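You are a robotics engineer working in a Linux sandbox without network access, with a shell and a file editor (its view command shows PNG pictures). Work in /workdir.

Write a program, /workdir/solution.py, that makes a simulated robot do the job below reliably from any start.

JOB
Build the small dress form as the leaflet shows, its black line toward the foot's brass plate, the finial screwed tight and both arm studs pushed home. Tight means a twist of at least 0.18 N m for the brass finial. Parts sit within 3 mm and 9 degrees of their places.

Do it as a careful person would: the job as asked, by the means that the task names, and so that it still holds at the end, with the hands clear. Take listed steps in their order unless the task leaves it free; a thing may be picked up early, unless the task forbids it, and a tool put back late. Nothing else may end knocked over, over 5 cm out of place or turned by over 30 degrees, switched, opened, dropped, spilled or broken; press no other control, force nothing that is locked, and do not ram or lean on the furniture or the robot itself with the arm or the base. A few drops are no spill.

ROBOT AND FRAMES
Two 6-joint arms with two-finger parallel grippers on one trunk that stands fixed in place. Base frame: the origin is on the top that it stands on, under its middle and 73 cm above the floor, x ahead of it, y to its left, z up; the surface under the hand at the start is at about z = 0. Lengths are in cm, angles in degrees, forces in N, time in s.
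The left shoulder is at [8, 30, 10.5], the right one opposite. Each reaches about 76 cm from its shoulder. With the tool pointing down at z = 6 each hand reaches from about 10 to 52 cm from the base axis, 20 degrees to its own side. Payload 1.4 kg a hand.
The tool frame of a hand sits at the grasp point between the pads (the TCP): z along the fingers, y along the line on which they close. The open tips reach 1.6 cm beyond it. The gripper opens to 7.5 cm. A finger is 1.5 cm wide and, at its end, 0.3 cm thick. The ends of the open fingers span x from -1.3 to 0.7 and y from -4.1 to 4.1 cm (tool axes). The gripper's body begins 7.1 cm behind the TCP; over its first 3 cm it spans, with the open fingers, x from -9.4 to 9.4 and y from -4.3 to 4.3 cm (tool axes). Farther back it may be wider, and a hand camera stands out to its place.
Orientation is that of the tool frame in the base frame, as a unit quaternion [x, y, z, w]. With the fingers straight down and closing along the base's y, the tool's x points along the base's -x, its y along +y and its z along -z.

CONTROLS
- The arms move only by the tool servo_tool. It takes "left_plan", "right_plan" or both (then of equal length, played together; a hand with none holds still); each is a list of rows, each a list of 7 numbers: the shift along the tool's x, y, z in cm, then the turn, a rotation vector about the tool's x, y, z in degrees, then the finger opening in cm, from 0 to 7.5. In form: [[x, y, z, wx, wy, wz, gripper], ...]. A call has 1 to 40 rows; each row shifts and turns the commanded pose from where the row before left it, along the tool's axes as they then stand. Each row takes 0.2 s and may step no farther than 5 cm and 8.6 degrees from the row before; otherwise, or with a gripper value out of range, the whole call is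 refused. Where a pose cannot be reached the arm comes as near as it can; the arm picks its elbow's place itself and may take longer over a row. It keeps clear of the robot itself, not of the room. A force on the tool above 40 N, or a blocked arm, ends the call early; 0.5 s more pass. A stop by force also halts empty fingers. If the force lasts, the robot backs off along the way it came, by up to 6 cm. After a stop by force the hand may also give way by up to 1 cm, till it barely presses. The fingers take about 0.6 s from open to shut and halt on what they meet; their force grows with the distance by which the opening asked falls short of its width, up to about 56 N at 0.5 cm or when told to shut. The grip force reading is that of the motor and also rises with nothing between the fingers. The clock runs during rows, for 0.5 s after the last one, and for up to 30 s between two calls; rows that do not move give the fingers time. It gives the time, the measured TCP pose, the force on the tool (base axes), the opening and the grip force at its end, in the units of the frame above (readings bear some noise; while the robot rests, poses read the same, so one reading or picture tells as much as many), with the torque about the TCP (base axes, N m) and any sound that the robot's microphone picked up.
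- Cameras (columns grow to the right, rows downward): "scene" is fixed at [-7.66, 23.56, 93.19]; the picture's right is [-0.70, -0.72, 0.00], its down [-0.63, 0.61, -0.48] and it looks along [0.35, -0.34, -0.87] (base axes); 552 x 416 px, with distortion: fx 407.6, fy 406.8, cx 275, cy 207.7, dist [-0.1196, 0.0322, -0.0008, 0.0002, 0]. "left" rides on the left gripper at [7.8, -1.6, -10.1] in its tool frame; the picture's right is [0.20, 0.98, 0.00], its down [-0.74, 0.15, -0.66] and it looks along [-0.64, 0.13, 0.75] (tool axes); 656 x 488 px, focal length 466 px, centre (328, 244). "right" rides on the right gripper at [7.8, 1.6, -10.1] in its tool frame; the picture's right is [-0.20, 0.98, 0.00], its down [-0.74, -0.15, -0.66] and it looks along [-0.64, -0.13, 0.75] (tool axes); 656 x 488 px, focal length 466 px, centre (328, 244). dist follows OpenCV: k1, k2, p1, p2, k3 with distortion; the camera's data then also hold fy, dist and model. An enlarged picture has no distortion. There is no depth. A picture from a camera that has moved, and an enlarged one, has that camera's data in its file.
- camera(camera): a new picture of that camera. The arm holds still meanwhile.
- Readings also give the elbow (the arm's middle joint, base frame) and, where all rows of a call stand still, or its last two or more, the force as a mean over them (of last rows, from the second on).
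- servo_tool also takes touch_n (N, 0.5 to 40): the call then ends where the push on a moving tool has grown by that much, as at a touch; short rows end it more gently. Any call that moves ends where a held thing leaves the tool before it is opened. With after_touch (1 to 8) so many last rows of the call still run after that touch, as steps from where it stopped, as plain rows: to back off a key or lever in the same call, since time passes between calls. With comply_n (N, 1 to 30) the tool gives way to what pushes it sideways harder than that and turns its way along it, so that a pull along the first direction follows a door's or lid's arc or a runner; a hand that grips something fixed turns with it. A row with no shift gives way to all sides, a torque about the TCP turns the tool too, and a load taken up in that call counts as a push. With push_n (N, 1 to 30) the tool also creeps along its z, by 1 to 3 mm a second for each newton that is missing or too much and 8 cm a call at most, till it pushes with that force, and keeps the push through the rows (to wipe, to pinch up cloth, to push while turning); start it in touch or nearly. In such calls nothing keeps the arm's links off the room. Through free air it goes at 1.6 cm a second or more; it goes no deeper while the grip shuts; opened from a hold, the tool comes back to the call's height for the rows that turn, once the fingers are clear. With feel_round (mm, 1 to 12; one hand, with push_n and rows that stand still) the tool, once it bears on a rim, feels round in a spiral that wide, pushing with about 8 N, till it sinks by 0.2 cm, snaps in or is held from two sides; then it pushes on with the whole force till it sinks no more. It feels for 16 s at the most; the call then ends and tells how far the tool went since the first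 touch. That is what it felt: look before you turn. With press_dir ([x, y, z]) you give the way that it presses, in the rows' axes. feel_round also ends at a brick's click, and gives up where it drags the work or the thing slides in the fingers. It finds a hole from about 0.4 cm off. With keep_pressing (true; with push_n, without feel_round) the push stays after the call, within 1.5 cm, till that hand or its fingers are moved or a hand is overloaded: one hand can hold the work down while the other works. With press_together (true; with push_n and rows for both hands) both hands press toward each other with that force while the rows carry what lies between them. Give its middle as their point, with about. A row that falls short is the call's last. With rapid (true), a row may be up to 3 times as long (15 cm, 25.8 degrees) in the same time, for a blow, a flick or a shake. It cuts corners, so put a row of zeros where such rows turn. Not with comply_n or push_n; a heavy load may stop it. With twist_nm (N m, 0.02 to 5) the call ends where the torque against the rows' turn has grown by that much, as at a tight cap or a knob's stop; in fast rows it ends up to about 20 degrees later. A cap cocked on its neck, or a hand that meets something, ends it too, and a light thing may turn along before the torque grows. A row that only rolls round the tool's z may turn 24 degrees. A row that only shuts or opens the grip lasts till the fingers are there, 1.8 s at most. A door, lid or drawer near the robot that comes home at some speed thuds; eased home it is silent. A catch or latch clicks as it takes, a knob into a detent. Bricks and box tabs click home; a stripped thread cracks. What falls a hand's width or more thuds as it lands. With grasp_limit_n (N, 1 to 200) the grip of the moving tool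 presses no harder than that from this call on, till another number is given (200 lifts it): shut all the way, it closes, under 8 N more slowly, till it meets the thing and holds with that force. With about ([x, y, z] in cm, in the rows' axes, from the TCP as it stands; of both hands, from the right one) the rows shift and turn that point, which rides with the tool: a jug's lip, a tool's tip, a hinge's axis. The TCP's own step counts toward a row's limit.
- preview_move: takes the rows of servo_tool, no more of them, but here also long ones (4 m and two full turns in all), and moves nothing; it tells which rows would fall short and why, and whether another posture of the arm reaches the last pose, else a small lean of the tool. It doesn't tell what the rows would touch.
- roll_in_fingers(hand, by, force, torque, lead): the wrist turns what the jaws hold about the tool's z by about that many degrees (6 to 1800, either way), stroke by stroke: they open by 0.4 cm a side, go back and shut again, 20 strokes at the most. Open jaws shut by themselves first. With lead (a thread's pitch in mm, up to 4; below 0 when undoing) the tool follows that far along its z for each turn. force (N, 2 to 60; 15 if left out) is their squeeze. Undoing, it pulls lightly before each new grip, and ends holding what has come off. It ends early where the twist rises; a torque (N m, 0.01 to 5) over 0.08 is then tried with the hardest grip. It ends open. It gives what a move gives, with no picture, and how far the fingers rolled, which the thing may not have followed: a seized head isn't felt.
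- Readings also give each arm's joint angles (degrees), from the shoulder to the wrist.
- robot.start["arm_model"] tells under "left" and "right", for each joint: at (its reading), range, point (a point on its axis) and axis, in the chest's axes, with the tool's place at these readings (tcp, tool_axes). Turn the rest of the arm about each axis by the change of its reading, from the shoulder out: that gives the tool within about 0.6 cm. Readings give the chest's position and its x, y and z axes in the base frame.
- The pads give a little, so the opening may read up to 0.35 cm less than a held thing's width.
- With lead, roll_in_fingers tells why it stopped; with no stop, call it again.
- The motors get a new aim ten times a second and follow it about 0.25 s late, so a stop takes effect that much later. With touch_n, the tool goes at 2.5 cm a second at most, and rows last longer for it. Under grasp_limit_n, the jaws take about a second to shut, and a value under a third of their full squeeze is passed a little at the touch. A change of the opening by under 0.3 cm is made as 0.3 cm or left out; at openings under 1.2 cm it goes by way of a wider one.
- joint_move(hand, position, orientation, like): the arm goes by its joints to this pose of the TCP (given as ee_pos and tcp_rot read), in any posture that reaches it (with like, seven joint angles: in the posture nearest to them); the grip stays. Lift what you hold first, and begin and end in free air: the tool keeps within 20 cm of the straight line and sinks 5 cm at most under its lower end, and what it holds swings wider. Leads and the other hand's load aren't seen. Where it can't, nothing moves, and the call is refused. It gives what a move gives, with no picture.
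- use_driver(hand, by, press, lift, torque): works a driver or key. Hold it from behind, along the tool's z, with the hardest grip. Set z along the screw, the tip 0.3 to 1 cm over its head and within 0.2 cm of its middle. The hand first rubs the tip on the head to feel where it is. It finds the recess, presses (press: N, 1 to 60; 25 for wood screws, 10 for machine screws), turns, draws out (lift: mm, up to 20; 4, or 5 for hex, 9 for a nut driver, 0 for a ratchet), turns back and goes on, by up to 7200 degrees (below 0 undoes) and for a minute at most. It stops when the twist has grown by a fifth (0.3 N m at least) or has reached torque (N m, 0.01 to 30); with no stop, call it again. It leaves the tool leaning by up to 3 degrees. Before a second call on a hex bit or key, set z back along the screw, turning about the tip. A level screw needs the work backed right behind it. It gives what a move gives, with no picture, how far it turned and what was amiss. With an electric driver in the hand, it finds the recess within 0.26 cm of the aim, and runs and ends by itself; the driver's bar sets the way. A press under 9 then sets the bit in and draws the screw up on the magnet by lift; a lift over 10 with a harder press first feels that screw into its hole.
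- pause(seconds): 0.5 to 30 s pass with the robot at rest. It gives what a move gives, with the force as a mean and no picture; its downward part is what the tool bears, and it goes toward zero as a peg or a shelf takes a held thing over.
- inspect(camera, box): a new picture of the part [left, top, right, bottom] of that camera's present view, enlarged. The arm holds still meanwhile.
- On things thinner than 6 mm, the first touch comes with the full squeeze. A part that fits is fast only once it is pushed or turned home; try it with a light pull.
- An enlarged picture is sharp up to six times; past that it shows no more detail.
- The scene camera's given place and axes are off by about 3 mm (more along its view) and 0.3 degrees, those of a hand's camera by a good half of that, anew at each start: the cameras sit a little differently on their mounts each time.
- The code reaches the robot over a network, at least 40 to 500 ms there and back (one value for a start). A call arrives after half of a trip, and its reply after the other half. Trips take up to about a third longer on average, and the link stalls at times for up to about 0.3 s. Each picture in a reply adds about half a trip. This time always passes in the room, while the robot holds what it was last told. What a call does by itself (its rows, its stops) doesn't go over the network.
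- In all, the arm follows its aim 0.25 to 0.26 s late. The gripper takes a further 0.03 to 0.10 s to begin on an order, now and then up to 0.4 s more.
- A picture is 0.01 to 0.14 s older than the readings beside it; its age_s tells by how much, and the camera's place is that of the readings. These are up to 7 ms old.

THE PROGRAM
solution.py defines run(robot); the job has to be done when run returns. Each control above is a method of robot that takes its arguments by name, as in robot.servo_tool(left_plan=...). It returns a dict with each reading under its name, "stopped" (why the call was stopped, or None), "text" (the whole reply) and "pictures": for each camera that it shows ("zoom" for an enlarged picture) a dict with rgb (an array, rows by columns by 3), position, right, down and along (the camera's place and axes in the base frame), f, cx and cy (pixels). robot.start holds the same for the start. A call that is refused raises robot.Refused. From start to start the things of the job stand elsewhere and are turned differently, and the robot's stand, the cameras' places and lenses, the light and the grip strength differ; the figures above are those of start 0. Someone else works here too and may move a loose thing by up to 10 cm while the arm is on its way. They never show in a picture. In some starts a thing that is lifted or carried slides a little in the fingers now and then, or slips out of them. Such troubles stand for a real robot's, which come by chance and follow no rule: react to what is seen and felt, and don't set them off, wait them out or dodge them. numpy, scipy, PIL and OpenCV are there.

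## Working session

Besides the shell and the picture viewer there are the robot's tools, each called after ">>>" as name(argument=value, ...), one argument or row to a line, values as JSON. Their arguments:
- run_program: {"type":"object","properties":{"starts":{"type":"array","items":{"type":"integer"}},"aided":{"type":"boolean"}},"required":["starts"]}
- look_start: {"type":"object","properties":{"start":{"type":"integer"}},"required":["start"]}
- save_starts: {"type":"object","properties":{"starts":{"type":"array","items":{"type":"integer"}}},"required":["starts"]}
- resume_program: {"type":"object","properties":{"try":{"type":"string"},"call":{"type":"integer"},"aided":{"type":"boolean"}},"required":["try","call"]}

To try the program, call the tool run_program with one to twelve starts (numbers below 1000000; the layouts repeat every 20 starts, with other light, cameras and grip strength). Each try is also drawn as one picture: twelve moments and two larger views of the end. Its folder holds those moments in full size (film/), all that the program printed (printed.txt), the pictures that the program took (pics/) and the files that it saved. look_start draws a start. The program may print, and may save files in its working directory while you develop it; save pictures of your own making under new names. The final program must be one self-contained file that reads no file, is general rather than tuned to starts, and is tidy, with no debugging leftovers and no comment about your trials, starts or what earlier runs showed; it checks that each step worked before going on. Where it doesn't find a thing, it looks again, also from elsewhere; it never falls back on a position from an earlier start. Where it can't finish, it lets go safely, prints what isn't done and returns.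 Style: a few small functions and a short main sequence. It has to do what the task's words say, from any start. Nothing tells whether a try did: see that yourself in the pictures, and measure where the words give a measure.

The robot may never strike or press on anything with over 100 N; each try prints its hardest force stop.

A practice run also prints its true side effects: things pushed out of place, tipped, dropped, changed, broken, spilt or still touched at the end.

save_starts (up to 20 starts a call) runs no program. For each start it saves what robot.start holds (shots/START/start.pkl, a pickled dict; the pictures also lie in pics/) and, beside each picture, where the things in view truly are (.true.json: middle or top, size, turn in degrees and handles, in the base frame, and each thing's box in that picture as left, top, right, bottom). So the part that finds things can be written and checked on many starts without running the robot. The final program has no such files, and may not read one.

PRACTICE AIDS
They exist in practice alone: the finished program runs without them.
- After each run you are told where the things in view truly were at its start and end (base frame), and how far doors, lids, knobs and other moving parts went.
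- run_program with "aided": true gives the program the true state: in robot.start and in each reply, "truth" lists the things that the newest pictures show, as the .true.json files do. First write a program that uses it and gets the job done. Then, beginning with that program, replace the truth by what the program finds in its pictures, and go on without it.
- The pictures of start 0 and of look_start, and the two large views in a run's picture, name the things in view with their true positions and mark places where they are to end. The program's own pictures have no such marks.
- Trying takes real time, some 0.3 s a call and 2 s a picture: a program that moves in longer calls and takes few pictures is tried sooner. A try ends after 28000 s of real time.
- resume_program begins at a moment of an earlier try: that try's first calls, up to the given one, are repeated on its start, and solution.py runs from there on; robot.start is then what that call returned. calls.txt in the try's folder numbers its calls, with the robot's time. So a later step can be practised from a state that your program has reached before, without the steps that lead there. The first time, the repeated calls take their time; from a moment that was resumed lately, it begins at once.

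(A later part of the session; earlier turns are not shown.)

```bash
cd /workdir && cat src/kin.py src/shapes.py src/see.py
```

```text
from collections import namedtuple
from copy import copy
from functools import cached_property

import cv2
import numpy as np
from scipy.optimize import least_squares
from scipy.spatial.distance import cdist
from scipy.spatial.transform import Rotation

BASE = {"left": np.array([6.0, 30.0, 10.5]), "right": np.array([6.0, -30.0, 10.5])}
UPPER, FORE, FORE_BEND, WRIST = 26.4, np.hypot(24.5, 6.0), np.degrees(np.arctan2(6.0, 24.5)), 7.4
TOOL = np.array([4.4, 0.0, 16.63])
Q_LOW = np.array([-148.0, -88, 2, -88, -88, -118])
Q_HIGH = np.array([148.0, 118, 175, 88, 88, 118])


def rot(axis, degrees):
    """Rotation matrices about x (0), y (1) or z (2); degrees may be an array."""
    a = np.radians(degrees)
    m = np.zeros(np.shape(a) + (3, 3))
    i, j = (axis + 1) % 3, (axis + 2) % 3
    m[..., axis, axis] = 1
    m[..., i, i] = m[..., j, j] = np.cos(a)
    m[..., j, i] = np.sin(a)
    m[..., i, j] = -np.sin(a)
    return m


def pose(position=(0, 0, 0), rotation=np.eye(3)):
    shape = np.broadcast_shapes(np.shape(position)[:-1], np.shape(rotation)[:-2])
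    m = np.zeros(shape + (4, 4))
    m[..., :3, :3], m[..., :3, 3], m[..., 3, 3] = rotation, position, 1
    return m


def inv(m):
    return np.linalg.inv(m)


def rotvec(rotation):
    return Rotation.from_matrix(rotation[..., :3, :3]).as_rotvec(degrees=True)


def turn(vector):
    return Rotation.from_rotvec(vector, degrees=True).as_matrix()


def apply(frames, points):
    return np.asarray(points, float) @ np.swapaxes(frames[..., :3, :3], -1, -2) + frames[..., None, :3, 3]


def between(a, b, shares):
    step = inv(a) @ b
    shares = np.asarray(shares)[:, None]
    return a @ pose(step[:3, 3] * shares, turn(rotvec(step) * shares))


def gap(a, b):
    step = inv(a) @ b
    return np.linalg.norm(step[..., :3, 3], axis=-1), np.linalg.norm(rotvec(step), axis=-1)


def heading_of(frame):
    return np.degrees(np.arctan2(frame[..., 1, 0], frame[..., 0, 0]))


def wrap(degrees, period=360):
    return (degrees + period / 2) % period - period / 2


def chain(hand, q):
    """Shoulder, elbow, wrist and hand joint places and the tool pose for joint angles q."""
    q = np.asarray(q, float)
    r = rot(2, q[..., 0])
    shoulder = BASE[hand] + r @ [2.0, 0, 0]
    r = r @ rot(1, q[..., 1])
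    elbow = shoulder + r @ [0, 0, UPPER]
    r = r @ rot(1, q[..., 2])
    wrist = elbow + r @ [-6.0, 0, 24.5]
    r = r @ rot(1, q[..., 3])
    root = wrist + r @ [0, 0, WRIST]
    r = r @ rot(0, q[..., 4]) @ rot(2, q[..., 5])
    return shoulder, elbow, wrist, root, pose(root + r @ TOOL, r)


def forward(hand, q):
    return chain(hand, q)[4]


def inverse(hand, tool):
    """Joint angles for tool poses, and their room to the nearest limit in degrees."""
    r = tool[..., :3, :3]
    root = tool[..., :3, 3] - r @ TOOL - BASE[hand]
    yaw = np.degrees(np.arctan2(root[..., 1], root[..., 0]))
    r = rot(2, -yaw) @ r
    side = np.degrees(np.arcsin(np.clip(-r[..., 1, 2], -1, 1)))
    pitch = np.arctan2(r[..., 0, 2], r[..., 2, 2])
    pitch = (pitch + np.pi / 4) % (2 * np.pi) - np.pi / 4
    roll = np.degrees(np.arctan2(r[..., 1, 0], r[..., 1, 1]))
    out = np.hypot(root[..., 0], root[..., 1]) - 2.0 - WRIST * np.sin(pitch)
    up = root[..., 2] - WRIST * np.cos(pitch)
    cosine = (out**2 + up**2 - UPPER**2 - FORE**2) / (2 * UPPER * FORE)
    bend = np.arccos(np.clip(cosine, -1, 1))
    shoulder = np.degrees(np.arctan2(out, up) - np.arctan2(FORE * np.sin(bend), UPPER + FORE * np.cos(bend)))
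    elbow = np.degrees(bend) + FORE_BEND
    q = np.stack([yaw, shoulder, elbow, np.degrees(pitch) - shoulder - elbow, side, roll], -1)
    room = np.minimum(q - Q_LOW, Q_HIGH - q).min(-1)
    return q, np.minimum(room, (0.95 - cosine) * 100)


def jacobian(hand, q, point=None):
    """Motion of a point on the tool (m) and the tool's turn (rad) for each radian of each joint."""
    tool, moved = forward(hand, q), forward(hand, q + 0.01 * np.eye(6))
    point = np.r_[tool[:3, 3] if point is None else point, 1]
    step = moved @ inv(tool)
    return np.c_[(step @ point - point)[:, :3] / 100, np.radians(rotvec(step))].T / np.radians(0.01)


# ---------------------------------------------------------------- shapes

SQUARE = 200
SLOT, BORE = (0.75, 0.55, SQUARE), (0.9, 0.9, 2)


def ring(z, a, b, power, x=0.0, y=0.0):
    angle = np.linspace(0, 2 * np.pi, 48, endpoint=False)
    radius = (np.abs(np.cos(angle))**power + np.abs(np.sin(angle))**power)**(-1 / power)
    return np.c_[x + a * radius * np.cos(angle), y + b * radius * np.sin(angle), np.full(48, z)]


def solid(rings, hole=(0.01, 0.01, 2)):
    """Rings of points from bottom to top, closed by a hole down their middle."""
    return np.array([*rings, *(ring(0, *hole) + r.mean(0) * [1, hole[0] < 0.1, 1] for r in (rings[-1], rings[0]))])


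def box(x, y, a, b, low, high, *hole):
    return solid([ring(z, a, b, SQUARE) for z in (low, high)], *hole)[:, 6::12] + [x, y, 0]


def turned(profile, *hole):
    return solid([ring(z, radius, radius, 2) for z, radius in profile], *hole)


def section(profile, band=None, ends=9.0, power=2.3):
    """A slice of the body from rows of height, half length, half depth and the middle's y."""
    levels = [(row[0], 0) for row in profile]
    if band:
        levels += [(band - 0.065, 0), (band - 0.06, 0.04), (band + 0.06, 0.04), (band + 0.065, 0)]
    rings = []
    for z, proud in sorted(levels):
        a, b, y = (np.interp(z, *np.array(profile).T[[0, k]]) for k in (1, 2, 3))
        rings.append(ring(z, a + proud, b + proud, power, 0, y).clip([-ends - proud, -9, -9], [ends + proud, 9, 9]))
    return solid(rings, SLOT)


class Mesh:
    """Triangles, and the edges that can show in a picture with the normals of the faces beside them."""

    def __init__(self, solids):
        self.count = min(200 + 200 * len(solids), 1500)
        triangles, edges = [], []
        for a in solids:
            b, d = np.roll(a, -1, 1), np.roll(a, -1, 0)
            c = np.roll(b, -1, 0)
            normal = np.cross(c - a, d - b)
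            normal /= np.linalg.norm(normal, axis=-1, keepdims=True) + 1e-12
            triangles += [np.stack(corners, 2).reshape(-1, 3, 3) for corners in ((a, b, c), (a, c, d))]
            edges += [np.stack([a, end, normal, np.roll(normal, 1, k)], 2).reshape(-1, 4, 3)
                      for k, end in enumerate((b, d))]
        self.triangles, self.edges = np.concatenate(triangles), np.concatenate(edges)
        self.sharp = (self.edges[:, 2] * self.edges[:, 3]).sum(1) < 0.8

    def hides(self, eye, points):
        corners = self.triangles - eye
        sides = np.cross(np.roll(corners, -1, 1), corners)
        volume = (sides[:, 0] * corners[:, 2]).sum(1)
        weights = (sides[volume > 1e-6] / volume[volume > 1e-6, None, None]).astype("f4")
        rays = (points - eye).astype("f4")
        a, b, c = (weights[:, k] @ rays.T for k in range(3))
        return ((a > 0) & (b > 0) & (c > 0) & (a + b + c > 1 + 0.2 / np.linalg.norm(rays, axis=1))).any(0)

    def outline(self, eye, count):
        """Points on the edges that are seen from the eye, and the edges' directions."""
        start, end = self.edges[:, 0], self.edges[:, 1]
        facing = (self.edges[:, 2:] @ (eye - start)[..., None])[..., 0] > 0
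        shown = np.where(self.sharp, facing.any(1), facing[:, 0] != facing[:, 1])
        start, along = start[shown], (end - start)[shown]
        length = np.linalg.norm(np.cross(along, start - eye), axis=1) / ((start + along / 2 - eye)**2).sum(1)
        total = np.r_[0, np.cumsum(length)]
        at = np.interp((np.arange(count) + 0.5) / count * total[-1], total, np.arange(len(total)))
        points, along = start[at.astype(int)] + (at % 1)[:, None] * along[at.astype(int)], along[at.astype(int)]
        seen = ~self.hides(eye, points)
        return points[seen], along[seen]


SHAPES = {
    "foot": [turned([(0, 6.8), (1.1, 6.8), (1.4, 6.5)]), box(0, 0, 1.7, 1.5, 1.4, 3.4, SLOT),
             box(0, -4.0, 2.2, 1.0, 1.4, 1.44)],
    "holder": [box(0, 0, 5, 6, 0, 0.6), box(0, 3, 1.7, 1.5, 0.6, 2.8, SLOT), box(0, -3.8, 2, 1, 0.6, 5)],
    "column": [box(0, 0, 0.7, 0.5, 0, 2), turned([(2, 1.4), (2.4, 1.4)]), box(0, 0, 0.7, 0.5, 2.4, 24),
               turned([(24, 0.28), (25.1, 0.28), (25.3, 0.15)])],
    "stem": [turned([(0, 1.65), (0.58, 1.65), (0.83, 1.4), (1.5, 1.67), (1.9, 1.67), (3, 1.34), (3.27, 1.65),
                     (3.8, 1.65)], BORE)],
    "hem plate": [section([(0, 4.38, 2.9, 0), (0.8, 4.38, 2.9, 0)])],
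    "hip": [section([(0, 4.25, 2.8, 0), (1.5, 4.35, 2.88, 0), (2.7, 4.2, 2.79, 0), (3.6, 4, 2.68, 0)], 1.5)],
    "waist": [section([(0, 4, 2.68, 0), (0.8, 3.67, 2.5, 0), (1.6, 3.31, 2.28, 0), (2.3, 3.08, 2.1, 0),
                       (3.2, 3.12, 2.15, 0)], 2.6)],
    "rib": [section([(0, 3.12, 2.15, 0), (2, 3.6, 2.5, 0)])],
    "bust": [section([(0, 3.6, 2.5, -0.1), (1.3, 3.9, 2.8, -0.2), (2.6, 4.15, 2.55, -0.1)], 1.2, 4)],
    "shoulder": [section([(0, 4.15, 2.55, -0.1), (0.8, 4.3, 2.36, 0), (1.6, 4.37, 2.15, 0), (2.5, 4.3, 1.75, 0),
                          (3, 3.1, 1.55, 0), (3.4, 1.65, 1.4, 0)], None, 4)],
    "neck": [turned([(0, 1.45), (1.7, 1.36)], BORE)],
    "neck plate": [turned([(0, 1.73), (0.8, 1.73)], BORE)],
    "finial": [turned([(0, 1.23), (0.28, 1.23), (0.7, 0.78), (1.3, 1.32), (2.08, 1.32), (2.3, 1.13), (2.7, 0.34)])],
    "stud": [turned([(0, 1.05), (1.0, 1.05), (1.25, 0.7)]), turned([(-1.55, 0.35), (0, 0.35)])],
}
SHAPES["leaflet"] = [box(0, 15.25, 21, 15.25, -0.3, 0) @ rot(0, 60).T + [0, -9.6, 0.15]]
SHAPES["stud 1"] = SHAPES["stud 2"] = SHAPES["stud"]
MESHES = {name: Mesh(solids) for name, solids in SHAPES.items()}


def finger_solids(opening):
    levels = ((-7.1, 0.67, -7.3, 2.65), (-4.78, 0.73, -5.17, 2.11), (-1.35, 0.74, -2.72, 0.67),
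              (0.27, 0.67, -1.59, 0.43), (1.49, 0.63, -0.45, 0.25))
    rings = [np.repeat([(front, thick, z), (back, min(thick, 0.3), z), (back, 0, z), (front, 0, z)], 12, 0)
             for z, front, back, thick in levels]
    finger = solid(rings)[:, 6::12] + [0, opening / 2, 0]
    return [finger, finger[:, ::-1] * [1, -1, 1]]


def joined(places):
    return Mesh([apply(place, part) for name, place in places.items() for part in SHAPES[name]])


def near_sight_lines(eye, points, middles, radii):
    """For each ball and point, whether the ball meets the line from the eye to the point."""
    length = np.linalg.norm(points - eye, axis=1)
    along = ((middles - eye) @ (points - eye).T / length).clip(0, length)
    foot = eye + along[..., None] * (points - eye) / length[:, None]
    return np.linalg.norm(foot - middles[:, None], axis=-1) < np.reshape(radii, (-1, 1))


def behind_things(places, eye, points, skip):
    hidden = np.zeros(len(points), bool)
    for name, place in places.items():
        corners = MESHES[name].edges[:, 0]
        middle = apply(place, (corners.min(0) + corners.max(0)) / 2)
        near = near_sight_lines(eye, points, middle, np.linalg.norm(np.ptp(corners, axis=0)) / 2)[0]
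        if name not in skip and near.any():
            hidden[near] |= MESHES[name].hides(apply(inv(place), eye)[0], apply(inv(place), points[near]))
    return hidden


# ---------------------------------------------------------------- seeing

FAINT = 0.015
Fit = namedtuple("Fit", "pose score seen")


class View:
    """A picture, its camera's pose and what stands in its way."""

    def __init__(self, picture, blocked=None):
        axes = Rotation.from_matrix(np.c_[picture["right"], picture["down"], picture["along"]]).as_matrix()
        self.camera = pose(picture["position"], axes)
        self.rgb, self.blocked = picture["rgb"], blocked
        self.f, self.centre = picture["f"], np.array([picture["cx"], picture["cy"]]) - 0.5
        self.bend = picture.get("dist", (0, 0))

    @property
    def eye(self):
        return self.camera[:3, 3]

    def project(self, points):
        local = (points - self.eye) @ self.camera[:3, :3]
        flat = local[..., :2] / np.maximum(local[..., 2:], 0.1)
        square = np.minimum((flat**2).sum(-1, keepdims=True), 1.5)
        return self.centre + self.f * flat * (1 + self.bend[0] * square + self.bend[1] * square**2)

    def on_level(self, pixels, z):
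        rays = np.c_[(pixels - self.centre) / self.f, np.ones(len(pixels))] @ self.camera[:3, :3].T
        return self.eye + rays * (z - self.eye[2]) / np.minimum(rays[:, 2:], -1e-3)

    def scale(self, point):
        """Pixels per cm at a point."""
        return self.f / max((point - self.eye) @ self.camera[:3, 2], 1)

    def frames(self, points, margin=3):
        pixels = self.project(points)
        return ((pixels > margin) & (pixels < np.array(self.rgb.shape[1::-1]) - 1 - margin)).all(-1)

    def shows(self, points, skip=()):
        seen = self.frames(points)
        if self.blocked and seen.any():
            seen[seen] = ~self.blocked(self.eye, points[seen], skip)
        return seen


def sample(image, pixels):
    pixels = np.asarray(pixels, "f4")
    found = cv2.remap(image, pixels.reshape(len(pixels), -1, 2), None, cv2.INTER_LINEAR, borderMode=cv2.BORDER_CONSTANT)
    return found.reshape(pixels.shape[:-1] + image.shape[2:])


class Edges:
    """Colour gradients of a view round some points, at about a given number of pixels per cm."""

    def __init__(self, view, points, reach, detail):
        native = view.scale(points.mean(0))
        pixels, size = view.project(points), np.array(view.rgb.shape[1::-1])
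        self.corner = np.clip(pixels.min(0) - reach * native, 0, size - 40).astype(int)
        far = np.clip(pixels.max(0) + reach * native, self.corner + 40, size).astype(int)
        self.view, self.zoom, self.scale = view, min(detail / native, 1.0), min(detail, native)
        patch = view.rgb[self.corner[1]:far[1], self.corner[0]:far[0]].astype("f4")
        patch = cv2.GaussianBlur(cv2.resize(patch, None, fx=self.zoom, fy=self.zoom, interpolation=cv2.INTER_AREA), (0, 0), 1)
        level = cv2.GaussianBlur(patch.mean(2), (0, 0), 4)[..., None] + 30
        patch = patch @ np.array([[0.33, 1, -0.7], [0.33, 0, 1.4], [0.33, -1, -0.7]], "f4")
        self.dx, self.dy = (cv2.Sobel(patch, -1, k, 1 - k) / 8 / level for k in (1, 0))

    def project(self, points):
        return (self.view.project(points) - self.corner + 0.5) * self.zoom - 0.5

    def normals(self, points, along):
        step = self.project(points + 0.01 * along) - self.project(points)
        return step[:, ::-1] * [1, -1] / (np.linalg.norm(step, axis=1, keepdims=True) + 1e-12)

    @staticmethod
    def across(dx, dy, nx, ny):
        """The part of the gradient that runs clearly along a normal."""
        return np.maximum(np.linalg.norm(dx * nx + dy * ny, axis=-1) - np.linalg.norm(dx * ny - dy * nx, axis=-1), 0)

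    @cached_property
    def by_direction(self):
        maps = [self.across(self.dx, self.dy, np.cos(a), np.sin(a)).astype("f4") for a in np.arange(12) * np.pi / 12]
        maps = [m / (m + FAINT) for m in maps]
        return np.array([m - 0.7 * cv2.blur(m, (11, 11)) for m in maps])

    def slide(self, points, along, reach):
        """The shift in the picture that lays an outline best on the edges, with its score."""
        r = int(reach * self.scale) + 1
        maps = np.pad(self.by_direction, ((0, 0), (r, r), (r, r)))
        normals = self.normals(points, along)
        directions = np.round(np.arctan2(normals[:, 1], normals[:, 0]) * 12 / np.pi).astype(int) % 12
        pixels = np.clip(self.project(points).round(), 0, np.array(self.dx.shape[1::-1]) - 1).astype(int)
        score = sum(maps[k, y:y + 2 * r + 1, x:x + 2 * r + 1] for k, (x, y) in zip(directions, pixels)) / len(points)
        shifts = np.mgrid[-r:r + 1, -r:r + 1][::-1].reshape(2, -1).T
        score = score.ravel() * (1 - 0.1 * (shifts**2).sum(1) / r**2)
        return score.max(), shifts[score.argmax()]

    def nearest(self, pixels, normals, width):
        """For each outline point, how far along its normal the likeliest edge lies (cm) and how clear that is."""
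        steps = np.arange(-int(4 * width * self.scale) - 4, int(4 * width * self.scale) + 5) / 2
        at = pixels[:, None] + steps[:, None] * normals[:, None]
        slope = self.across(sample(self.dx, at), sample(self.dy, at), *normals.T[..., None, None])
        before, here, after = slope[:, :-2], slope[:, 1:-1], slope[:, 2:]
        offset = (steps[1:-1] + 0.25 * (after - before) / np.maximum(2 * here - before - after, 1e-9)) / self.scale
        clear = here / (here + FAINT) * (here > np.maximum(before, after)) * np.exp(-0.5 * (offset / width)**2)
        best = np.arange(len(pixels)), clear.argmax(1)
        return offset[best].clip(-1, 1), clear[best]


def nudge(place, pivot, step):
    """A pose shifted by step[:3] and turned by step[3:] about a point."""
    return pose(pivot + step[:3], turn(step[3:])) @ pose(-pivot) @ place


def visible_outline(view, mesh, place, skip, density=1.0):
    points, along = mesh.outline(apply(inv(place), view.eye)[0], int(density * mesh.count))
    points, along = apply(place, points), along @ place[:3, :3].T
    seen = view.shows(points, skip)
    return points[seen], along[seen], seen.sum() / max(len(seen), 1)


def search(view, mesh, guesses, reach, spread, skip=(), pivot=None, detail=12):
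    """Slide each guessed pose over the picture; returns (score, pose) for each, best first."""
    outlines = [(guess, *visible_outline(view, mesh, guess, skip, 0.6)[:2]) for guess in guesses]
    outlines = [outline for outline in outlines if len(outline[1]) >= 15]
    if not outlines:
        return []
    edges, found = Edges(view, np.vstack([outline[1] for outline in outlines]), reach + 0.5, detail), []
    for guess, points, along in outlines:
        score, shift = edges.slide(points, along, reach)
        middle = points.mean(0)
        about = middle if pivot is None else pivot
        moved = [apply(nudge(np.eye(4), about, step), middle)[0] for step in 0.01 * np.diag(spread)]
        moves = (edges.project(np.array(moved)) - edges.project(middle)).T / 0.01
        found.append((score, nudge(guess, about, np.linalg.pinv(moves) @ shift * spread)))
    return sorted(found, key=lambda item: -item[0])


def refine(views, mesh, guess, spread, skip=()):
    """Pull a pose onto the pictures' edges; spread is how far off it may be (cm and degrees, base axes)."""
    spread, state, pivot, place = np.array(spread, float), np.zeros(6), None, guess
    for detail, widths in ((12, (0.25, 0.2, 0.15, 0.1)), (30, (0.1, 0.07, 0.05)), (45, (0.04, 0.04, 0.04))):
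        sights = []
        for view in views:
            points, along, seen = visible_outline(view, mesh, place, skip)
            if len(points) >= 15:
                edges = Edges(view, points, 1, detail)
                sights.append((edges, apply(inv(place), points), edges.normals(points, along), seen))
                pivot = points.mean(0) if pivot is None else pivot
        if not sights:
            return Fit(guess, 0.0, 0.0)
        for width in widths:
            places = np.array([nudge(guess, pivot, s * spread) for s in state + 0.01 * np.eye(7, 6, -1)])
            stiffness, pull, scores = np.eye(6), -state, []
            for edges, local, normals, _ in sights:
                pixels = edges.project(apply(places, local))
                moves = ((pixels[1:] - pixels[0]) * normals).sum(-1).T / 0.01 / edges.scale
                offset, clear = edges.nearest(pixels[0], normals, max(width, 0.7 / edges.scale))
                weighed = moves.T * clear**2 * 60 / len(clear) / width**2
                stiffness, pull = stiffness + weighed @ moves, pull + weighed @ offset
                scores.append(clear)
            state = state + np.linalg.solve(stiffness, pull)
        place = nudge(guess, pivot, state * spread)
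    return Fit(place, np.concatenate(scores).mean(), max(sight[3] for sight in sights))


def fit(views, mesh, guesses, reach, spread, skip=(), **how):
    starts = search(views[0], mesh, guesses, reach, spread, skip, **how)
    fits = [refine(views, mesh, start, spread, skip) for score, start in starts[:3] if score > 0.75 * starts[0][0]]
    return max(fits, key=lambda found: found.score, default=Fit(guesses[0], 0.0, 0.0))
```

```bash
cd /workdir && cat src/arm.py src/world.py src/dv.py src/x11.py tools/d2.py tools/b.sh
```

```text
# ---------------------------------------------------------------- free space

# Upright blocks that bound each thing: middle x, y, half length, half width, corner radius, bottom, top.
BLOCKS = {
    "foot": [(0, 0, 6.8, 6.8, 6.8, 0, 1.4), (0, 0, 1.7, 1.5, 0, 0, 3.4)],
    "column": [(0, 0, 0.7, 0.5, 0, 0, 25.3), (0, 0, 1.4, 1.4, 1.4, 2, 2.4)],
    "holder": [(0, 0, 5, 6, 0, 0, 0.6), (0, 3, 1.7, 1.5, 0, 0, 2.9), (0, -3.8, 2, 1, 0, 0, 5)],
    "stem": [(0, 0, 1.65, 1.65, 1.65, 0, 3.8)],
    "hem plate": [(0, 0, 4.4, 2.9, 2.7, 0, 0.8)],
    "hip": [(0, 0, 4.35, 2.9, 2.7, 0, 3.6)],
    "waist": [(0, 0, 4, 2.65, 2.5, 0, 3.2)],
    "rib": [(0, 0, 3.6, 2.5, 2.4, 0, 2)],
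    "bust": [(0, -0.2, 4, 2.8, 2.5, 0, 2.6)],
    "shoulder": [(0, 0, 4, 2.55, 2.3, 0, 2.4), (0, 0, 2.5, 1.7, 1.6, 0, 3.4)],
    "neck": [(0, 0, 1.4, 1.4, 1.4, 0, 1.7)],
    "neck plate": [(0, 0, 1.65, 1.65, 1.65, 0, 0.8)],
    "finial": [(0, 0, 1.35, 1.35, 1.35, 0, 2.7)],
    "stud 1": [(0, 0, 1.05, 1.05, 1.05, 0, 1.25), (0, 0, 0.35, 0.35, 0.35, -1.55, 0)],
    "stud 2": [(0, 0, 1.05, 1.05, 1.05, 0, 1.25), (0, 0, 0.35, 0.35, 0.35, -1.55, 0)],
}
ROBOT_BLOCKS = [(0, 0, 5.5, 5.5, 5.5, 0, 14), (-8, 0, 10, 3.5, 3.5, 0, 90),
                (6, 30, 5, 5, 5, 0, 15), (6, -30, 5, 5, 5, 0, 15),
                (6, 30, 3.8, 10, 0, 0, 0.6), (6, -30, 3.8, 10, 0, 0, 0.6)]
# Balls that fill a finger (y from its pad outward) and the gripper's body: x, y, z, radius.
FINGER_BALLS = np.array([
    (-0.1, 0.1, 1.0, 0.6), (-0.1, 0.1, 0, 0.7), (-1.2, 0.1, 0, 0.6), (-0.2, 0.2, -1.4, 0.8), (-2.1, 0.2, -1.4, 0.7),
    (-0.4, 0.6, -3, 1.0), (-3.0, 0.6, -3, 1.0), (-0.7, 1.2, -5.3, 1.4), (-3, 1.2, -5.3, 1.4), (-5.5, 1.2, -5.3, 1.4),
    (-8.2, 1.2, -6.6, 1.5), (-0.7, 1.2, -8, 1.5), (-4.4, 1.2, -8, 1.5), (-8.2, 1.2, -8.5, 1.5)])
BODY_BALLS = np.array([(x, y, -8.8, 1.8) for x in (-1, -4.4, -7.8) for y in (-2.8, 0, 2.8)] + [(-4.4, 0, -12.5, 3.4)])
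TRAVEL_ROOM = 2.0
RANDOM = np.random.default_rng(0)


def hand_balls(hand, opening):
    side = 1 if hand == "right" else -1
    finger = FINGER_BALLS + [0, opening / 2, 0, 0]
    stalk = np.linspace((-1, 0.4 * side, -12.6, 0.8), (7, 1.6 * side, -11.4, 0.8), 5)
    return np.vstack([finger, finger * [1, -1, 1, 1], BODY_BALLS, stalk, [(8.7, 1.8 * side, -11.1, 1.8)]])


def thing_balls(name):
    balls = []
    for x, y, a, b, corner, low, high in BLOCKS[name]:
        radius = min(b, (high - low) / 2)
        angle = np.linspace(0, 2 * np.pi, 1 if a - radius < 0.3 else int(6 + 2 * a), endpoint=False)
        for z in np.linspace(low + radius, high - radius, int((high - low) / 2) + 1):
            balls += [(x + (a - radius) * np.cos(t), y + (b - radius) * np.sin(t), z, radius) for t in angle]
    return np.array(balls)


def link_balls(hand, q):
    """Middles of the balls that fill an arm's links; the first four are the upper arm's."""
    shoulder, elbow, wrist, root, _ = chain(hand, q)
    plane = rot(2, q[..., 0])
    knee = elbow + plane @ rot(1, q[..., 1:3].sum(-1)) @ [-6.0, 0, 3]
    motor = root + plane @ rot(1, q[..., 1:4].sum(-1)) @ [-5.5, 0, 0]
    upper = [shoulder + (elbow - shoulder) * t for t in (0.2, 0.45, 0.7, 1)]
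    fore = [knee + (wrist - knee) * t for t in (0, 0.25, 0.5, 0.75, 1)]
    return np.stack(upper + fore + [root, motor], -2), np.array([4, 4, 4, 5, 4.5, 3.8, 3.8, 3.8, 4.5, 4, 4])


def block_distance(points, block):
    x, y, a, b, corner, low, high = block
    dx, dy = np.abs(points[..., 0] - x) - a + corner, np.abs(points[..., 1] - y) - b + corner
    flat = np.hypot(np.maximum(dx, 0), np.maximum(dy, 0)) + np.minimum(np.maximum(dx, dy), 0) - corner
    dz = np.maximum(points[..., 2] - high, low - points[..., 2])
    return np.hypot(np.maximum(flat, 0), np.maximum(dz, 0)) + np.minimum(np.maximum(flat, dz), 0)


def leaflet_distance(points):
    """Distance from the leaning leaflet and from the wall behind it."""
    y, z = points[..., 1], points[..., 2]
    board = np.maximum(block_distance(points, (0, 0, 21, 9.7, 0, 0, 26.5)), 0.495 * z - 0.869 * (y + 9.7))
    return np.minimum(board, 14 - y)


def free_space(places, points, skip=()):
    """Distance of points from the robot's fixed parts and from the things at their places."""
    room = np.min([block_distance(points, block) for block in ROBOT_BLOCKS], 0)
    for name, place in places.items():
        if name not in skip:
            local = (points - place[:3, 3]) @ place[:3, :3]
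            near = [leaflet_distance(local)] if name == "leaflet" else [block_distance(local, b) for b in BLOCKS[name]]
            room = np.minimum(room, np.min(near, 0))
    return room


# ---------------------------------------------------------------- arms

class Trouble(Exception):
    """A step did not work out."""


def tool_pose(position, heading, tilt, lean=0.0):
    """The tool with its fingers swung up from straight down by tilt, toward heading."""
    return pose(position, rot(2, heading) @ rot(0, lean) @ rot(1, 180 - np.asarray(tilt)))


class Arm:
    """One arm, moved in true tool poses. Its joints are springs, so a force is asked for as a bend of them."""

    GAINS = np.array([80.0, 80, 80, 10, 10, 10])

    def __init__(self, robot, hand, places):
        self.robot, self.hand, self.places = robot, hand, places
        self.other = None
        self.reply = robot.start
        self.opening = self.width
        self.errors = np.zeros(9)
        self.given_mount = self.mount = None
        self.held, self.hold, self.weight = None, None, 0.0
        self.bias, self.force = np.zeros(6), np.zeros(6)
        self.command = self.read
        self.posture = self.q

    @property
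    def read(self):
        turned = Rotation.from_quat(self.reply[self.hand + "_tcp_rot"]).as_matrix()
        return pose(self.reply[self.hand + "_ee_pos"], turned)

    @property
    def q(self):
        return inverse(self.hand, self.read)[0]

    @property
    def tool(self):
        return self.tool_at(self.q)

    @property
    def aim(self):
        return self.tool_at(self.posture)

    @property
    def width(self):
        return self.reply[self.hand + "_grip_width"]

    def joints(self, tools):
        q, reach = inverse(self.hand, pose(-self.errors[6:]) @ tools)
        q = q - self.errors[:6]
        return q, np.minimum(reach, np.minimum(q - Q_LOW, Q_HIGH - q).min(-1))

    def tool_at(self, q, errors=None):
        """The true tool pose for joint readings; errors are the joints' zero errors and a shift of the base."""
        errors = self.errors if errors is None else errors
        return pose(errors[6:]) @ forward(self.hand, q + errors[:6])

    def hides(self, eye, points, q=None):
        middles, radii = self.balls(self.q if q is None else q)
        return near_sight_lines(eye, points, middles, radii + 0.7).any(0)

    def look(self):
        """A view through the hand's camera, with the tool pose that it was taken at."""
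        view = View(self.robot.camera(camera=self.hand)["pictures"][self.hand])
        if self.mount is None:
            self.given_mount = self.mount = inv(self.read) @ view.camera
        view.q = inverse(self.hand, view.camera @ inv(self.given_mount))[0]
        view.camera = self.tool_at(view.q) @ self.mount
        hand = Mesh([*finger_solids(self.width - 0.15), box(-4.3, 0, 5.2, 4.5, -10, -7)])
        load = {self.held: self.hold} if self.held else {}

        def blocked(eye, points, skip):
            near = apply(self.mount @ inv(view.camera), points)
            return (hand.hides(self.mount[:3, 3], near) | behind_things(load, self.mount[:3, 3], near, skip)
                    | behind_things(self.places, eye, points, (*skip, *load)) | self.other.hides(eye, points))

        view.blocked = blocked
        dev_view(self, view)  #dev
        return view

    def balls(self, q, opening=None):
        """Middles and radii of balls that fill the links, the hand and its load."""
        balls = hand_balls(self.hand, self.width if opening is None else opening)
        if self.held:
            load = thing_balls(self.held)
            balls = np.vstack([balls, np.c_[apply(self.hold, load[:, :3]), load[:, 3]]])
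        links, radii = link_balls(self.hand, q)
        return np.concatenate([links, apply(self.tool_at(q), balls[:, :3])], -2), np.r_[radii, balls[:, 3]]

    def room(self, q, opening=None, skip=(), low=False, alone=False):
        """Least gap to anything for each posture; low lets the fingertips and the load reach the table."""
        points, radii = self.balls(q, opening)
        room = (free_space(self.places, points[:, 2:], (self.held, *skip)) - radii[2:]).min(1)
        height = points[..., 2] - radii
        if low:
            height = height + 3.0 * (apply(inv(self.tool_at(q)), points)[..., 2] > -4.5)
        own = np.linalg.norm(points[:, 11:, None] - points[:, None, :4], axis=-1) - radii[11:, None] - radii[:4]
        room = np.min([room, height.min(1), own.min((1, 2))], 0)
        if alone:
            return room
        others, sizes = self.other.balls(self.other.q)
        apart = cdist(points.reshape(-1, 3), others).reshape(len(q), -1, len(others)) - sizes
        return np.minimum(room, (apart.min(2) - radii).min(1) - 1.0)

    def fits(self, tools, room=0.5, spare=5.0, **how):
        """Which of the tool poses are in reach and clear of everything."""
        q, reach = self.joints(tools)
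        good = reach > spare
        if good.any():
            good[good] = self.room(q[good], **how) > room
        return good

    def anchor(self):
        """Make the robot's commanded pose known again by sending it to where the arm stands."""
        self.posture = np.clip(self.q, Q_LOW + 1, Q_HIGH - 1)
        self.command = forward(self.hand, self.posture)
        quaternion = Rotation.from_matrix(self.command[:3, :3]).as_quat()
        try:
            self.reply = self.robot.joint_move(hand=self.hand, position=self.command[:3, 3].tolist(),
                                               orientation=quaternion.tolist())
        except self.robot.Refused:
            self.command = self.read
        self.bias, self.force = np.zeros(6), np.zeros(6)

    def rows(self, commands):
        rows, last = [], self.command
        for command in commands:
            shift, angle = gap(last, command)
            count = int(max(shift / 4.9, angle / 8.4)) + 1
            for step in between(last, command, np.arange(1, count + 1) / count):
                row = inv(last) @ step
                rows.append(([*row[:3, 3].tolist(), *rotvec(row).tolist(), float(self.opening)], step))
                last = step
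        return rows

    def play(self, commands, **options):
        rows = self.rows(commands)
        for first in range(0, len(rows), 40):
            plan, ends = zip(*rows[first:first + 40])
            self.reply = self.other.reply = self.robot.servo_tool(**{self.hand + "_plan": list(plan)}, **options)
            self.command = pose(ends[-1][:3, 3], turn(rotvec(ends[-1])))
            dev_reply(self)  #dev
            if self.reply["stopped"] or "short" in self.reply["text"]:
                why = self.reply["stopped"] or "a move fell short"
                self.anchor()
                raise Trouble(f"{self.hand} arm: {why}")

    def bent(self, q, force):
        """The command that holds the arm at q while the tool bears its load and gives this force."""
        torque = jacobian(self.hand, q).T @ (force + [0, 0, self.weight, 0, 0, 0])
        return forward(self.hand, np.clip(q + self.bias + np.degrees(torque / self.GAINS), Q_LOW + 1, Q_HIGH - 1))

    def course(self, legs):
        commands = []
        for tool, force, count in legs:
            force = np.r_[force, np.zeros(6)][:6]
            shift, angle = gap(self.aim, tool)
            shares = np.linspace(0, 1, max(count, int(shift / 2.5) + 1, int(angle / 6) + 1) + 1)[1:]
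            q, reach = self.joints(between(self.aim, tool, shares))
            if reach.min() < -3:
                raise Trouble(f"the {self.hand} arm cannot reach along that line")
            commands += [self.bent(a, self.force + (force - self.force) * s) for a, s in zip(q, shares)]
            self.posture, self.force = q[-1], force
        return commands

    def go(self, *legs):
        """Move along straight legs, each a tool pose, the force to give there and the least number of rows."""
        self.play(self.course(legs))

    def shift(self, by, rows=3):
        self.go((pose(by) @ self.aim, 0, rows))

    def settle(self, tool, back=(0, 0, 1.5), within=0.15, tries=3):
        """Come in to a pose from one side until the readings agree; the joints' friction then repeats."""
        for attempt in range(tries):
            if attempt:
                self.bias = np.clip(self.bias + self.joints(tool)[0] - self.joints(self.tool)[0], -5, 5)
            self.go((pose(back) @ tool, 0, 2), (pose(back) @ tool, 0, 1), (tool, 0, 4))
            shift, angle = gap(tool, self.tool)
            if shift < within and angle < 6 * within:
                return

    def jaws(self, opening, force=200.0):
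        self.opening = min(opening, 7.5)
        self.play([self.command], grasp_limit_n=force)

    def passable(self, a, b, ends, upright):
        q = np.linspace(a, b, int(np.abs(a - b).max() / 2.5) + 2)
        if self.held and (self.tool_at(q) @ self.hold @ np.r_[upright[0], 0])[:, 2].min() < upright[1]:
            return False
        need = np.min([room - 0.2 + 0.06 * np.abs(q - end).max(1) for end, room in ends], 0)
        need = np.minimum(need, TRAVEL_ROOM)
        return all((self.room(q[k::4]) > need[k::4]).all() for k in (1, 3, 2, 0) if k < len(q))

    def route(self, goal):
        """Postures that lead clear of everything from here to the goal, by two random trees."""
        start = self.posture
        ends = list(zip((start, goal), self.room(np.array([start, goal]))))
        upright = None
        if self.held:
            up = (self.aim @ self.hold)[2, :3]
            last = (self.tool_at(goal) @ self.hold)[2, :3] @ up
            upright = up, min(last - 0.05, 0.97 if self.weight > 5 else 0.8)
        if self.passable(start, goal, ends, upright):
            return [start, goal]
        trees = [[start]], [[goal]]
        for attempt in range(60):
            q = start + (goal - start) * RANDOM.uniform(-0.2, 1.2, (30, 1)).clip(0, 1)
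            jolt = RANDOM.normal(size=(30, 6)) * [15, 20, 20, 10, 5, 8] * min(0.6 + attempt / 12, 2.5)
            jolt[:, 3] -= jolt[:, 1] + jolt[:, 2]
            q = np.clip(q + jolt, Q_LOW + [4, 4, 36, 4, 12, 4], Q_HIGH - [4, 4, 4, 4, 12, 4])
            q = q[(self.room(q) > TRAVEL_ROOM) & (np.abs(self.joints(self.tool_at(q))[0] - q).max(1) < 1)]
            for node in q[:8]:
                paths = []
                for tree in trees:
                    near = [tree[0]] + sorted(tree[1:], key=lambda path: np.linalg.norm(path[-1] - node))[:2]
                    path = next((p for p in near if self.passable(p[-1], node, ends, upright)), None)
                    if path:
                        tree.append(path + [node])
                        paths.append(path)
                if len(paths) == 2:
                    return paths[0] + [node] + paths[1][::-1]
        raise Trouble(f"no free way for the {self.hand} arm")

    def travel(self, tool):
        """Go to a tool pose round whatever is in the way."""
        way = self.route(self.joints(tool)[0])
        self.bias, self.force = np.zeros(6), np.zeros(6)
        commands = []
        for a, b in zip(way, way[1:]):
            poses = forward(self.hand, np.linspace(a, b, 11))
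            shift, angle = gap(poses[:-1], poses[1:])
            count = int(10 * max(shift.max() / 4.2, angle.max() / 7.5) * (1.4 if self.held else 1)) + 3
            pace = np.minimum(np.minimum(np.arange(1, count + 1), np.arange(count, 0, -1)), 3)
            commands += [self.bent(a + (b - a) * s, self.force) for s in np.cumsum(pace) / pace.sum()]
        self.posture = way[-1]
        self.play(commands + commands[-1:])


# ---------------------------------------------------------------- the work cell

MAST = np.array([(-0.3 * max(z - 8, 0), 0, z, 5.5 if z < 9 else 3) for z in range(2, 66, 3)])
TABLE_CELLS = np.array([(x, y, 1.0) for x in range(2, 69, 6) for y in range(-66, 67, 6)
                        if 7 < np.hypot(x - 6, abs(y) - 30) < 64 and np.hypot(x, y) > 6])


class Cell:
    """The robot's arms, its scene camera and where the things are believed to be."""

    def __init__(self, robot):
        self.robot, self.places = robot, {}
        self.left, self.right = self.arms = [Arm(robot, hand, self.places) for hand in ("left", "right")]
        self.left.other, self.right.other = self.right, self.left
        self.scene = View(robot.camera(camera="scene")["pictures"]["scene"], self.blocked)

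    def blocked(self, eye, points, skip):
        hidden = near_sight_lines(eye, points, MAST[:, :3], MAST[:, 3]).any(0)
        return hidden | self.left.hides(eye, points) | self.right.hides(eye, points) | behind_things(
            self.places, eye, points, skip)

    def overview(self, points, zoom=5):
        """One large scene picture, put together from enlarged tiles round the points at one exposure."""
        wide = View(self.robot.camera(camera="scene")["pictures"]["scene"], self.blocked)
        size, view = np.array(wide.rgb.shape[1::-1]), copy(wide)
        view.f, view.centre, view.bend = zoom * view.f, 0.56 * zoom * size, (0, 0)
        view.rgb = np.zeros((*(2 * view.centre[::-1]).astype(int), 3), np.uint8)
        around = (points[:, None] + [(x, y, z) for x in (-6, 6) for y in (-6, 6) for z in (-1, 3)]).reshape(-1, 3)
        for tile in np.unique(wide.project(around[wide.frames(around)]) // (size / zoom), axis=0):
            corners = np.clip([tile * size / zoom - 9, (tile + 1) * size / zoom + 9], 0, size).astype(int)
            part = View(self.robot.inspect(camera="scene", box=corners.ravel().tolist())["pictures"]["zoom"])
            pixels = RANDOM.uniform(0.1, 0.9, (2000, 2)) * size
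            before = sample(wide.rgb, wide.project(part.on_level(pixels, 0)))
            gain = np.median((before + 1.0) / (sample(part.rgb, pixels) + 1.0), 0)
            ratio = view.f / part.f
            cv2.warpAffine((part.rgb * gain).clip(0, 255).astype(np.uint8),
                           np.c_[ratio * np.eye(2), view.centre - ratio * part.centre],
                           view.rgb.shape[1::-1], view.rgb, borderMode=cv2.BORDER_TRANSPARENT)
        return view


def rise(arm):
    """Straight up from the start pose with narrow fingers, as tall things may stand close by."""
    arm.opening, start, azimuth = 1.0, arm.aim, arm.posture[0]
    pivot, tilts, legs = apply(start, [0.6, 0, -8])[0], np.arange(0, 60, 0.5), []
    for height in range(2, 21, 2):
        swings = rot(2, azimuth) @ rot(1, -tilts) @ rot(2, -azimuth)
        tools = pose(pivot + [0, 0, height], swings) @ pose(-pivot) @ start
        legs.append((tools[np.argmax(arm.joints(tools)[1] > 2)], 0, 1))
    arm.go(*legs)


def stand_aside(arm, eye, points):
    """Take a high posture that hides few of the points from the eye."""
    outward = 1 if arm.hand == "left" else -1
    postures = np.array([(outward * yaw, *bends, 0, 0) for yaw in range(0, 136, 15)
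                         for bends in ((-72, 150, 5), (-45, 120, 10), (-20, 110, 60), (20, 70, 70))], float)
    postures = postures[arm.room(postures) > 3]
    hidden = [arm.hides(eye, points, q).sum() + np.abs(q - arm.posture).max() / 100 for q in postures]
    arm.travel(arm.tool_at(postures[np.argmin(hidden)]))
import pickle,time
from PIL import Image
np.set_printoptions(precision=2,suppress=True,linewidth=200)
NAMES={'black foot':'foot','turned stem':'stem','brass finial':'finial','dress form leaflet':'leaflet','parts holder':'holder'}
def tname(t): return NAMES.get(t['name'],t['name'].replace(' section',''))
def tpose(t):
    n=tname(t);return pose(t['centre'],rot(2,t['yaw']))@pose([0,.2 if n=='bust' else 0,-t['size'][2]/2])
def truths(r): return {tname(t):tpose(t) for t in r.get('truth',[]) if 'stud' not in t['name']}
def tr(r,n): return [(t['centre'],t['yaw'],t['tilt']) for t in r.get('truth',[]) if tname(t)==n]
def extra(r): return [l for l in r['text'].split('\n') if not l.startswith(('left_','right_','chest','t:','left joints','right joints'))]
def dev_reply(a):
    e=extra(a.reply)
    if e: print('   !',a.hand,a.reply.get('t'),e)
def proj(c,P):
    d=np.asarray(P,float)-c['position'];z=d@c['along'];x=d@c['right']/z;y=d@c['down']/z
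    if 'dist' in c:
        k=c['dist'];r2=x*x+y*y;g=1+k[0]*r2+k[1]*r2*r2;x,y=x*g,y*g
    return np.stack([c['cx']+c['f']*x,c['cy']+c.get('fy',c['f'])*y],-1),z
def snap(robot,name,cam,box=None,**extra):
    r=robot.camera(camera=cam) if box is None else robot.inspect(camera=cam,box=[int(b) for b in box])
    p=r['pictures'][cam if box is None else 'zoom']
    Image.fromarray(p['rgb']).save(name+'.png')
    pickle.dump(dict(cam={k:v for k,v in p.items() if k!='rgb'},r={k:v for k,v in r.items() if k!='pictures'},**extra),open(name+'.pkl','wb'))
    return r
def mount0(h):
    s=1 if h=='right' else -1
    M=np.array([[-.2*s,.98,0],[-.74,-.15*s,-.66],[-.64,-.13*s,.755]]).T
    return pose([7.8,1.6*s,-10.1],Rotation.from_matrix(M).as_matrix())
def draw(view,items,im=None,skip=None):
    im=view.rgb.copy() if im is None else im
    for mesh,P,col,*sk in items:
        pts=visible_outline(view,mesh,P,sk)[0]
        for u in view.project(pts): cv2.circle(im,tuple((u*16).round().astype(int)),14,col,-1,cv2.LINE_AA,4)
    return im
def label(im,s): cv2.putText(im,s,(4,22),0,0.7,(0,0,0),4);cv2.putText(im,s,(4,22),0,0.7,(255,255,0),2);return im
def dev_view(a,v): pass
def save_view(name,v,**extra):
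    Image.fromarray(v.rgb).save(name+'.png',compress_level=1);pickle.dump(dict({k:x for k,x in v.__dict__.items() if k not in('rgb','blocked')},**extra),open(name+'.pkl','wb'))
def load_view(name):
    v=View.__new__(View);v.__dict__.update(pickle.load(open(name+'.pkl','rb')));v.rgb=np.array(Image.open(name+'.png').convert('RGB'));v.blocked=None;return v
def run(robot):
    c=Cell(robot);BLOCKS['unknown']=[(52,0,32,90,0,0,27),(0,0,99,99,0,0,5)];c.places['unknown']=np.eye(4);MESHES['unknown']=Mesh([box(0,0,.1,.1,0,.1)])
    unseen=TABLE_CELLS[c.scene.frames(TABLE_CELLS)];T=truths(robot.start)
    for k in range(3):
        for a in c.arms:
            if k==1: a.anchor();rise(a)
            try: k and stand_aside(a,c.scene.eye,unseen)
            except Trouble as e: print(e)
        s=c.scene.shows(unseen);T.update(truths(robot.camera(camera='scene')))
        if s.any(): save_view(f'm{k}',c.overview(unseen[s]),truth=T,reply={k:v for k,v in c.left.reply.items() if k!='pictures'},cells=unseen[s])
        print(len(unseen),s.sum(),end='; ');unseen=unseen[~s]
    robot.inspect(camera='scene',box=[0,0,40,30])
import sys,glob,os,json;sys.path.insert(0,'/workdir/tools')
for f in ('kin','shapes','see','arm','world','find','plan','job','dv'):
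    if os.path.exists(f'/workdir/src/{f}.py'): exec(compile(open(f'/workdir/src/{f}.py').read(),f'src/{f}.py','exec'))
from mont import mont
def load(path):
    d=pickle.load(open(path+'.pkl','rb'));d['cam']['rgb']=np.array(Image.open(path+'.png').convert('RGB'));return d
#!/bin/bash
cd /workdir; f=""; for m in kin shapes see arm world find plan job; do [ -f src/$m.py ] && f="$f src/$m.py"; done
cat $f src/dv.py src/$1.py > solution.py && python3 -c "import ast;ast.parse(open('solution.py').read())"
```

```bash
cd /workdir && ls runs | tail -20; ls runs/018_start30 runs/018_start30/film; cat runs/018_start30/printed.txt | head -60; cat runs/018_start30/calls.txt | cut -c1-200 | grep -v inspect | head -40
```

```text
013_start0
013_start18
014_start5
015_start5
016_start0
016_start18
016_start9
017_start35
018_start21
018_start22
018_start23
018_start24
018_start25
018_start26
018_start27
018_start28
018_start30
018_start31
018_start32
018_start35
runs/018_start30:
calls.txt
film
film.png
m0.pkl
m0.png
m1.pkl
m1.png
m2.pkl
m2.png
pics
printed.txt
solution.py

runs/018_start30/film:
00_0s.png
01_0s.png
02_1s.png
03_6s.png
04_11s.png
05_17s.png
06_24s.png
07_25s.png
08_30s.png
09_36s.png
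10_37s.png
11_38s.png
212 136;    ! right 23.2 ['stops so far: 1, the hardest at 53 N', 'stopped in row 9 (right hand): the force on the tool passed its limit at 53 N (the readings are from after the stop); the commanded pose is now the measured one']
right arm: stopped in row 9 (right hand): the force on the tool passed its limit at 53 N (the readings are from after the stop); the commanded pose is now the measured one
76 31;    ! left 29.9 ['stops so far: 1, the hardest at 53 N']
   ! right 36.4 ['stops so far: 1, the hardest at 53 N']
45 4; 1 0.1 s camera
2 0.4 s camera
3 0.7 s camera
24 7.9 s joint_move
25 11.1 s servo_tool
26 16.9 s servo_tool
27 17.8 s joint_move
28 20.7 s servo_tool
29 23.2 s servo_tool
30 24.2 s joint_move
31 24.4 s camera
32 24.8 s camera
44 29.9 s servo_tool
45 36.4 s servo_tool
46 36.6 s camera
47 36.9 s camera
```

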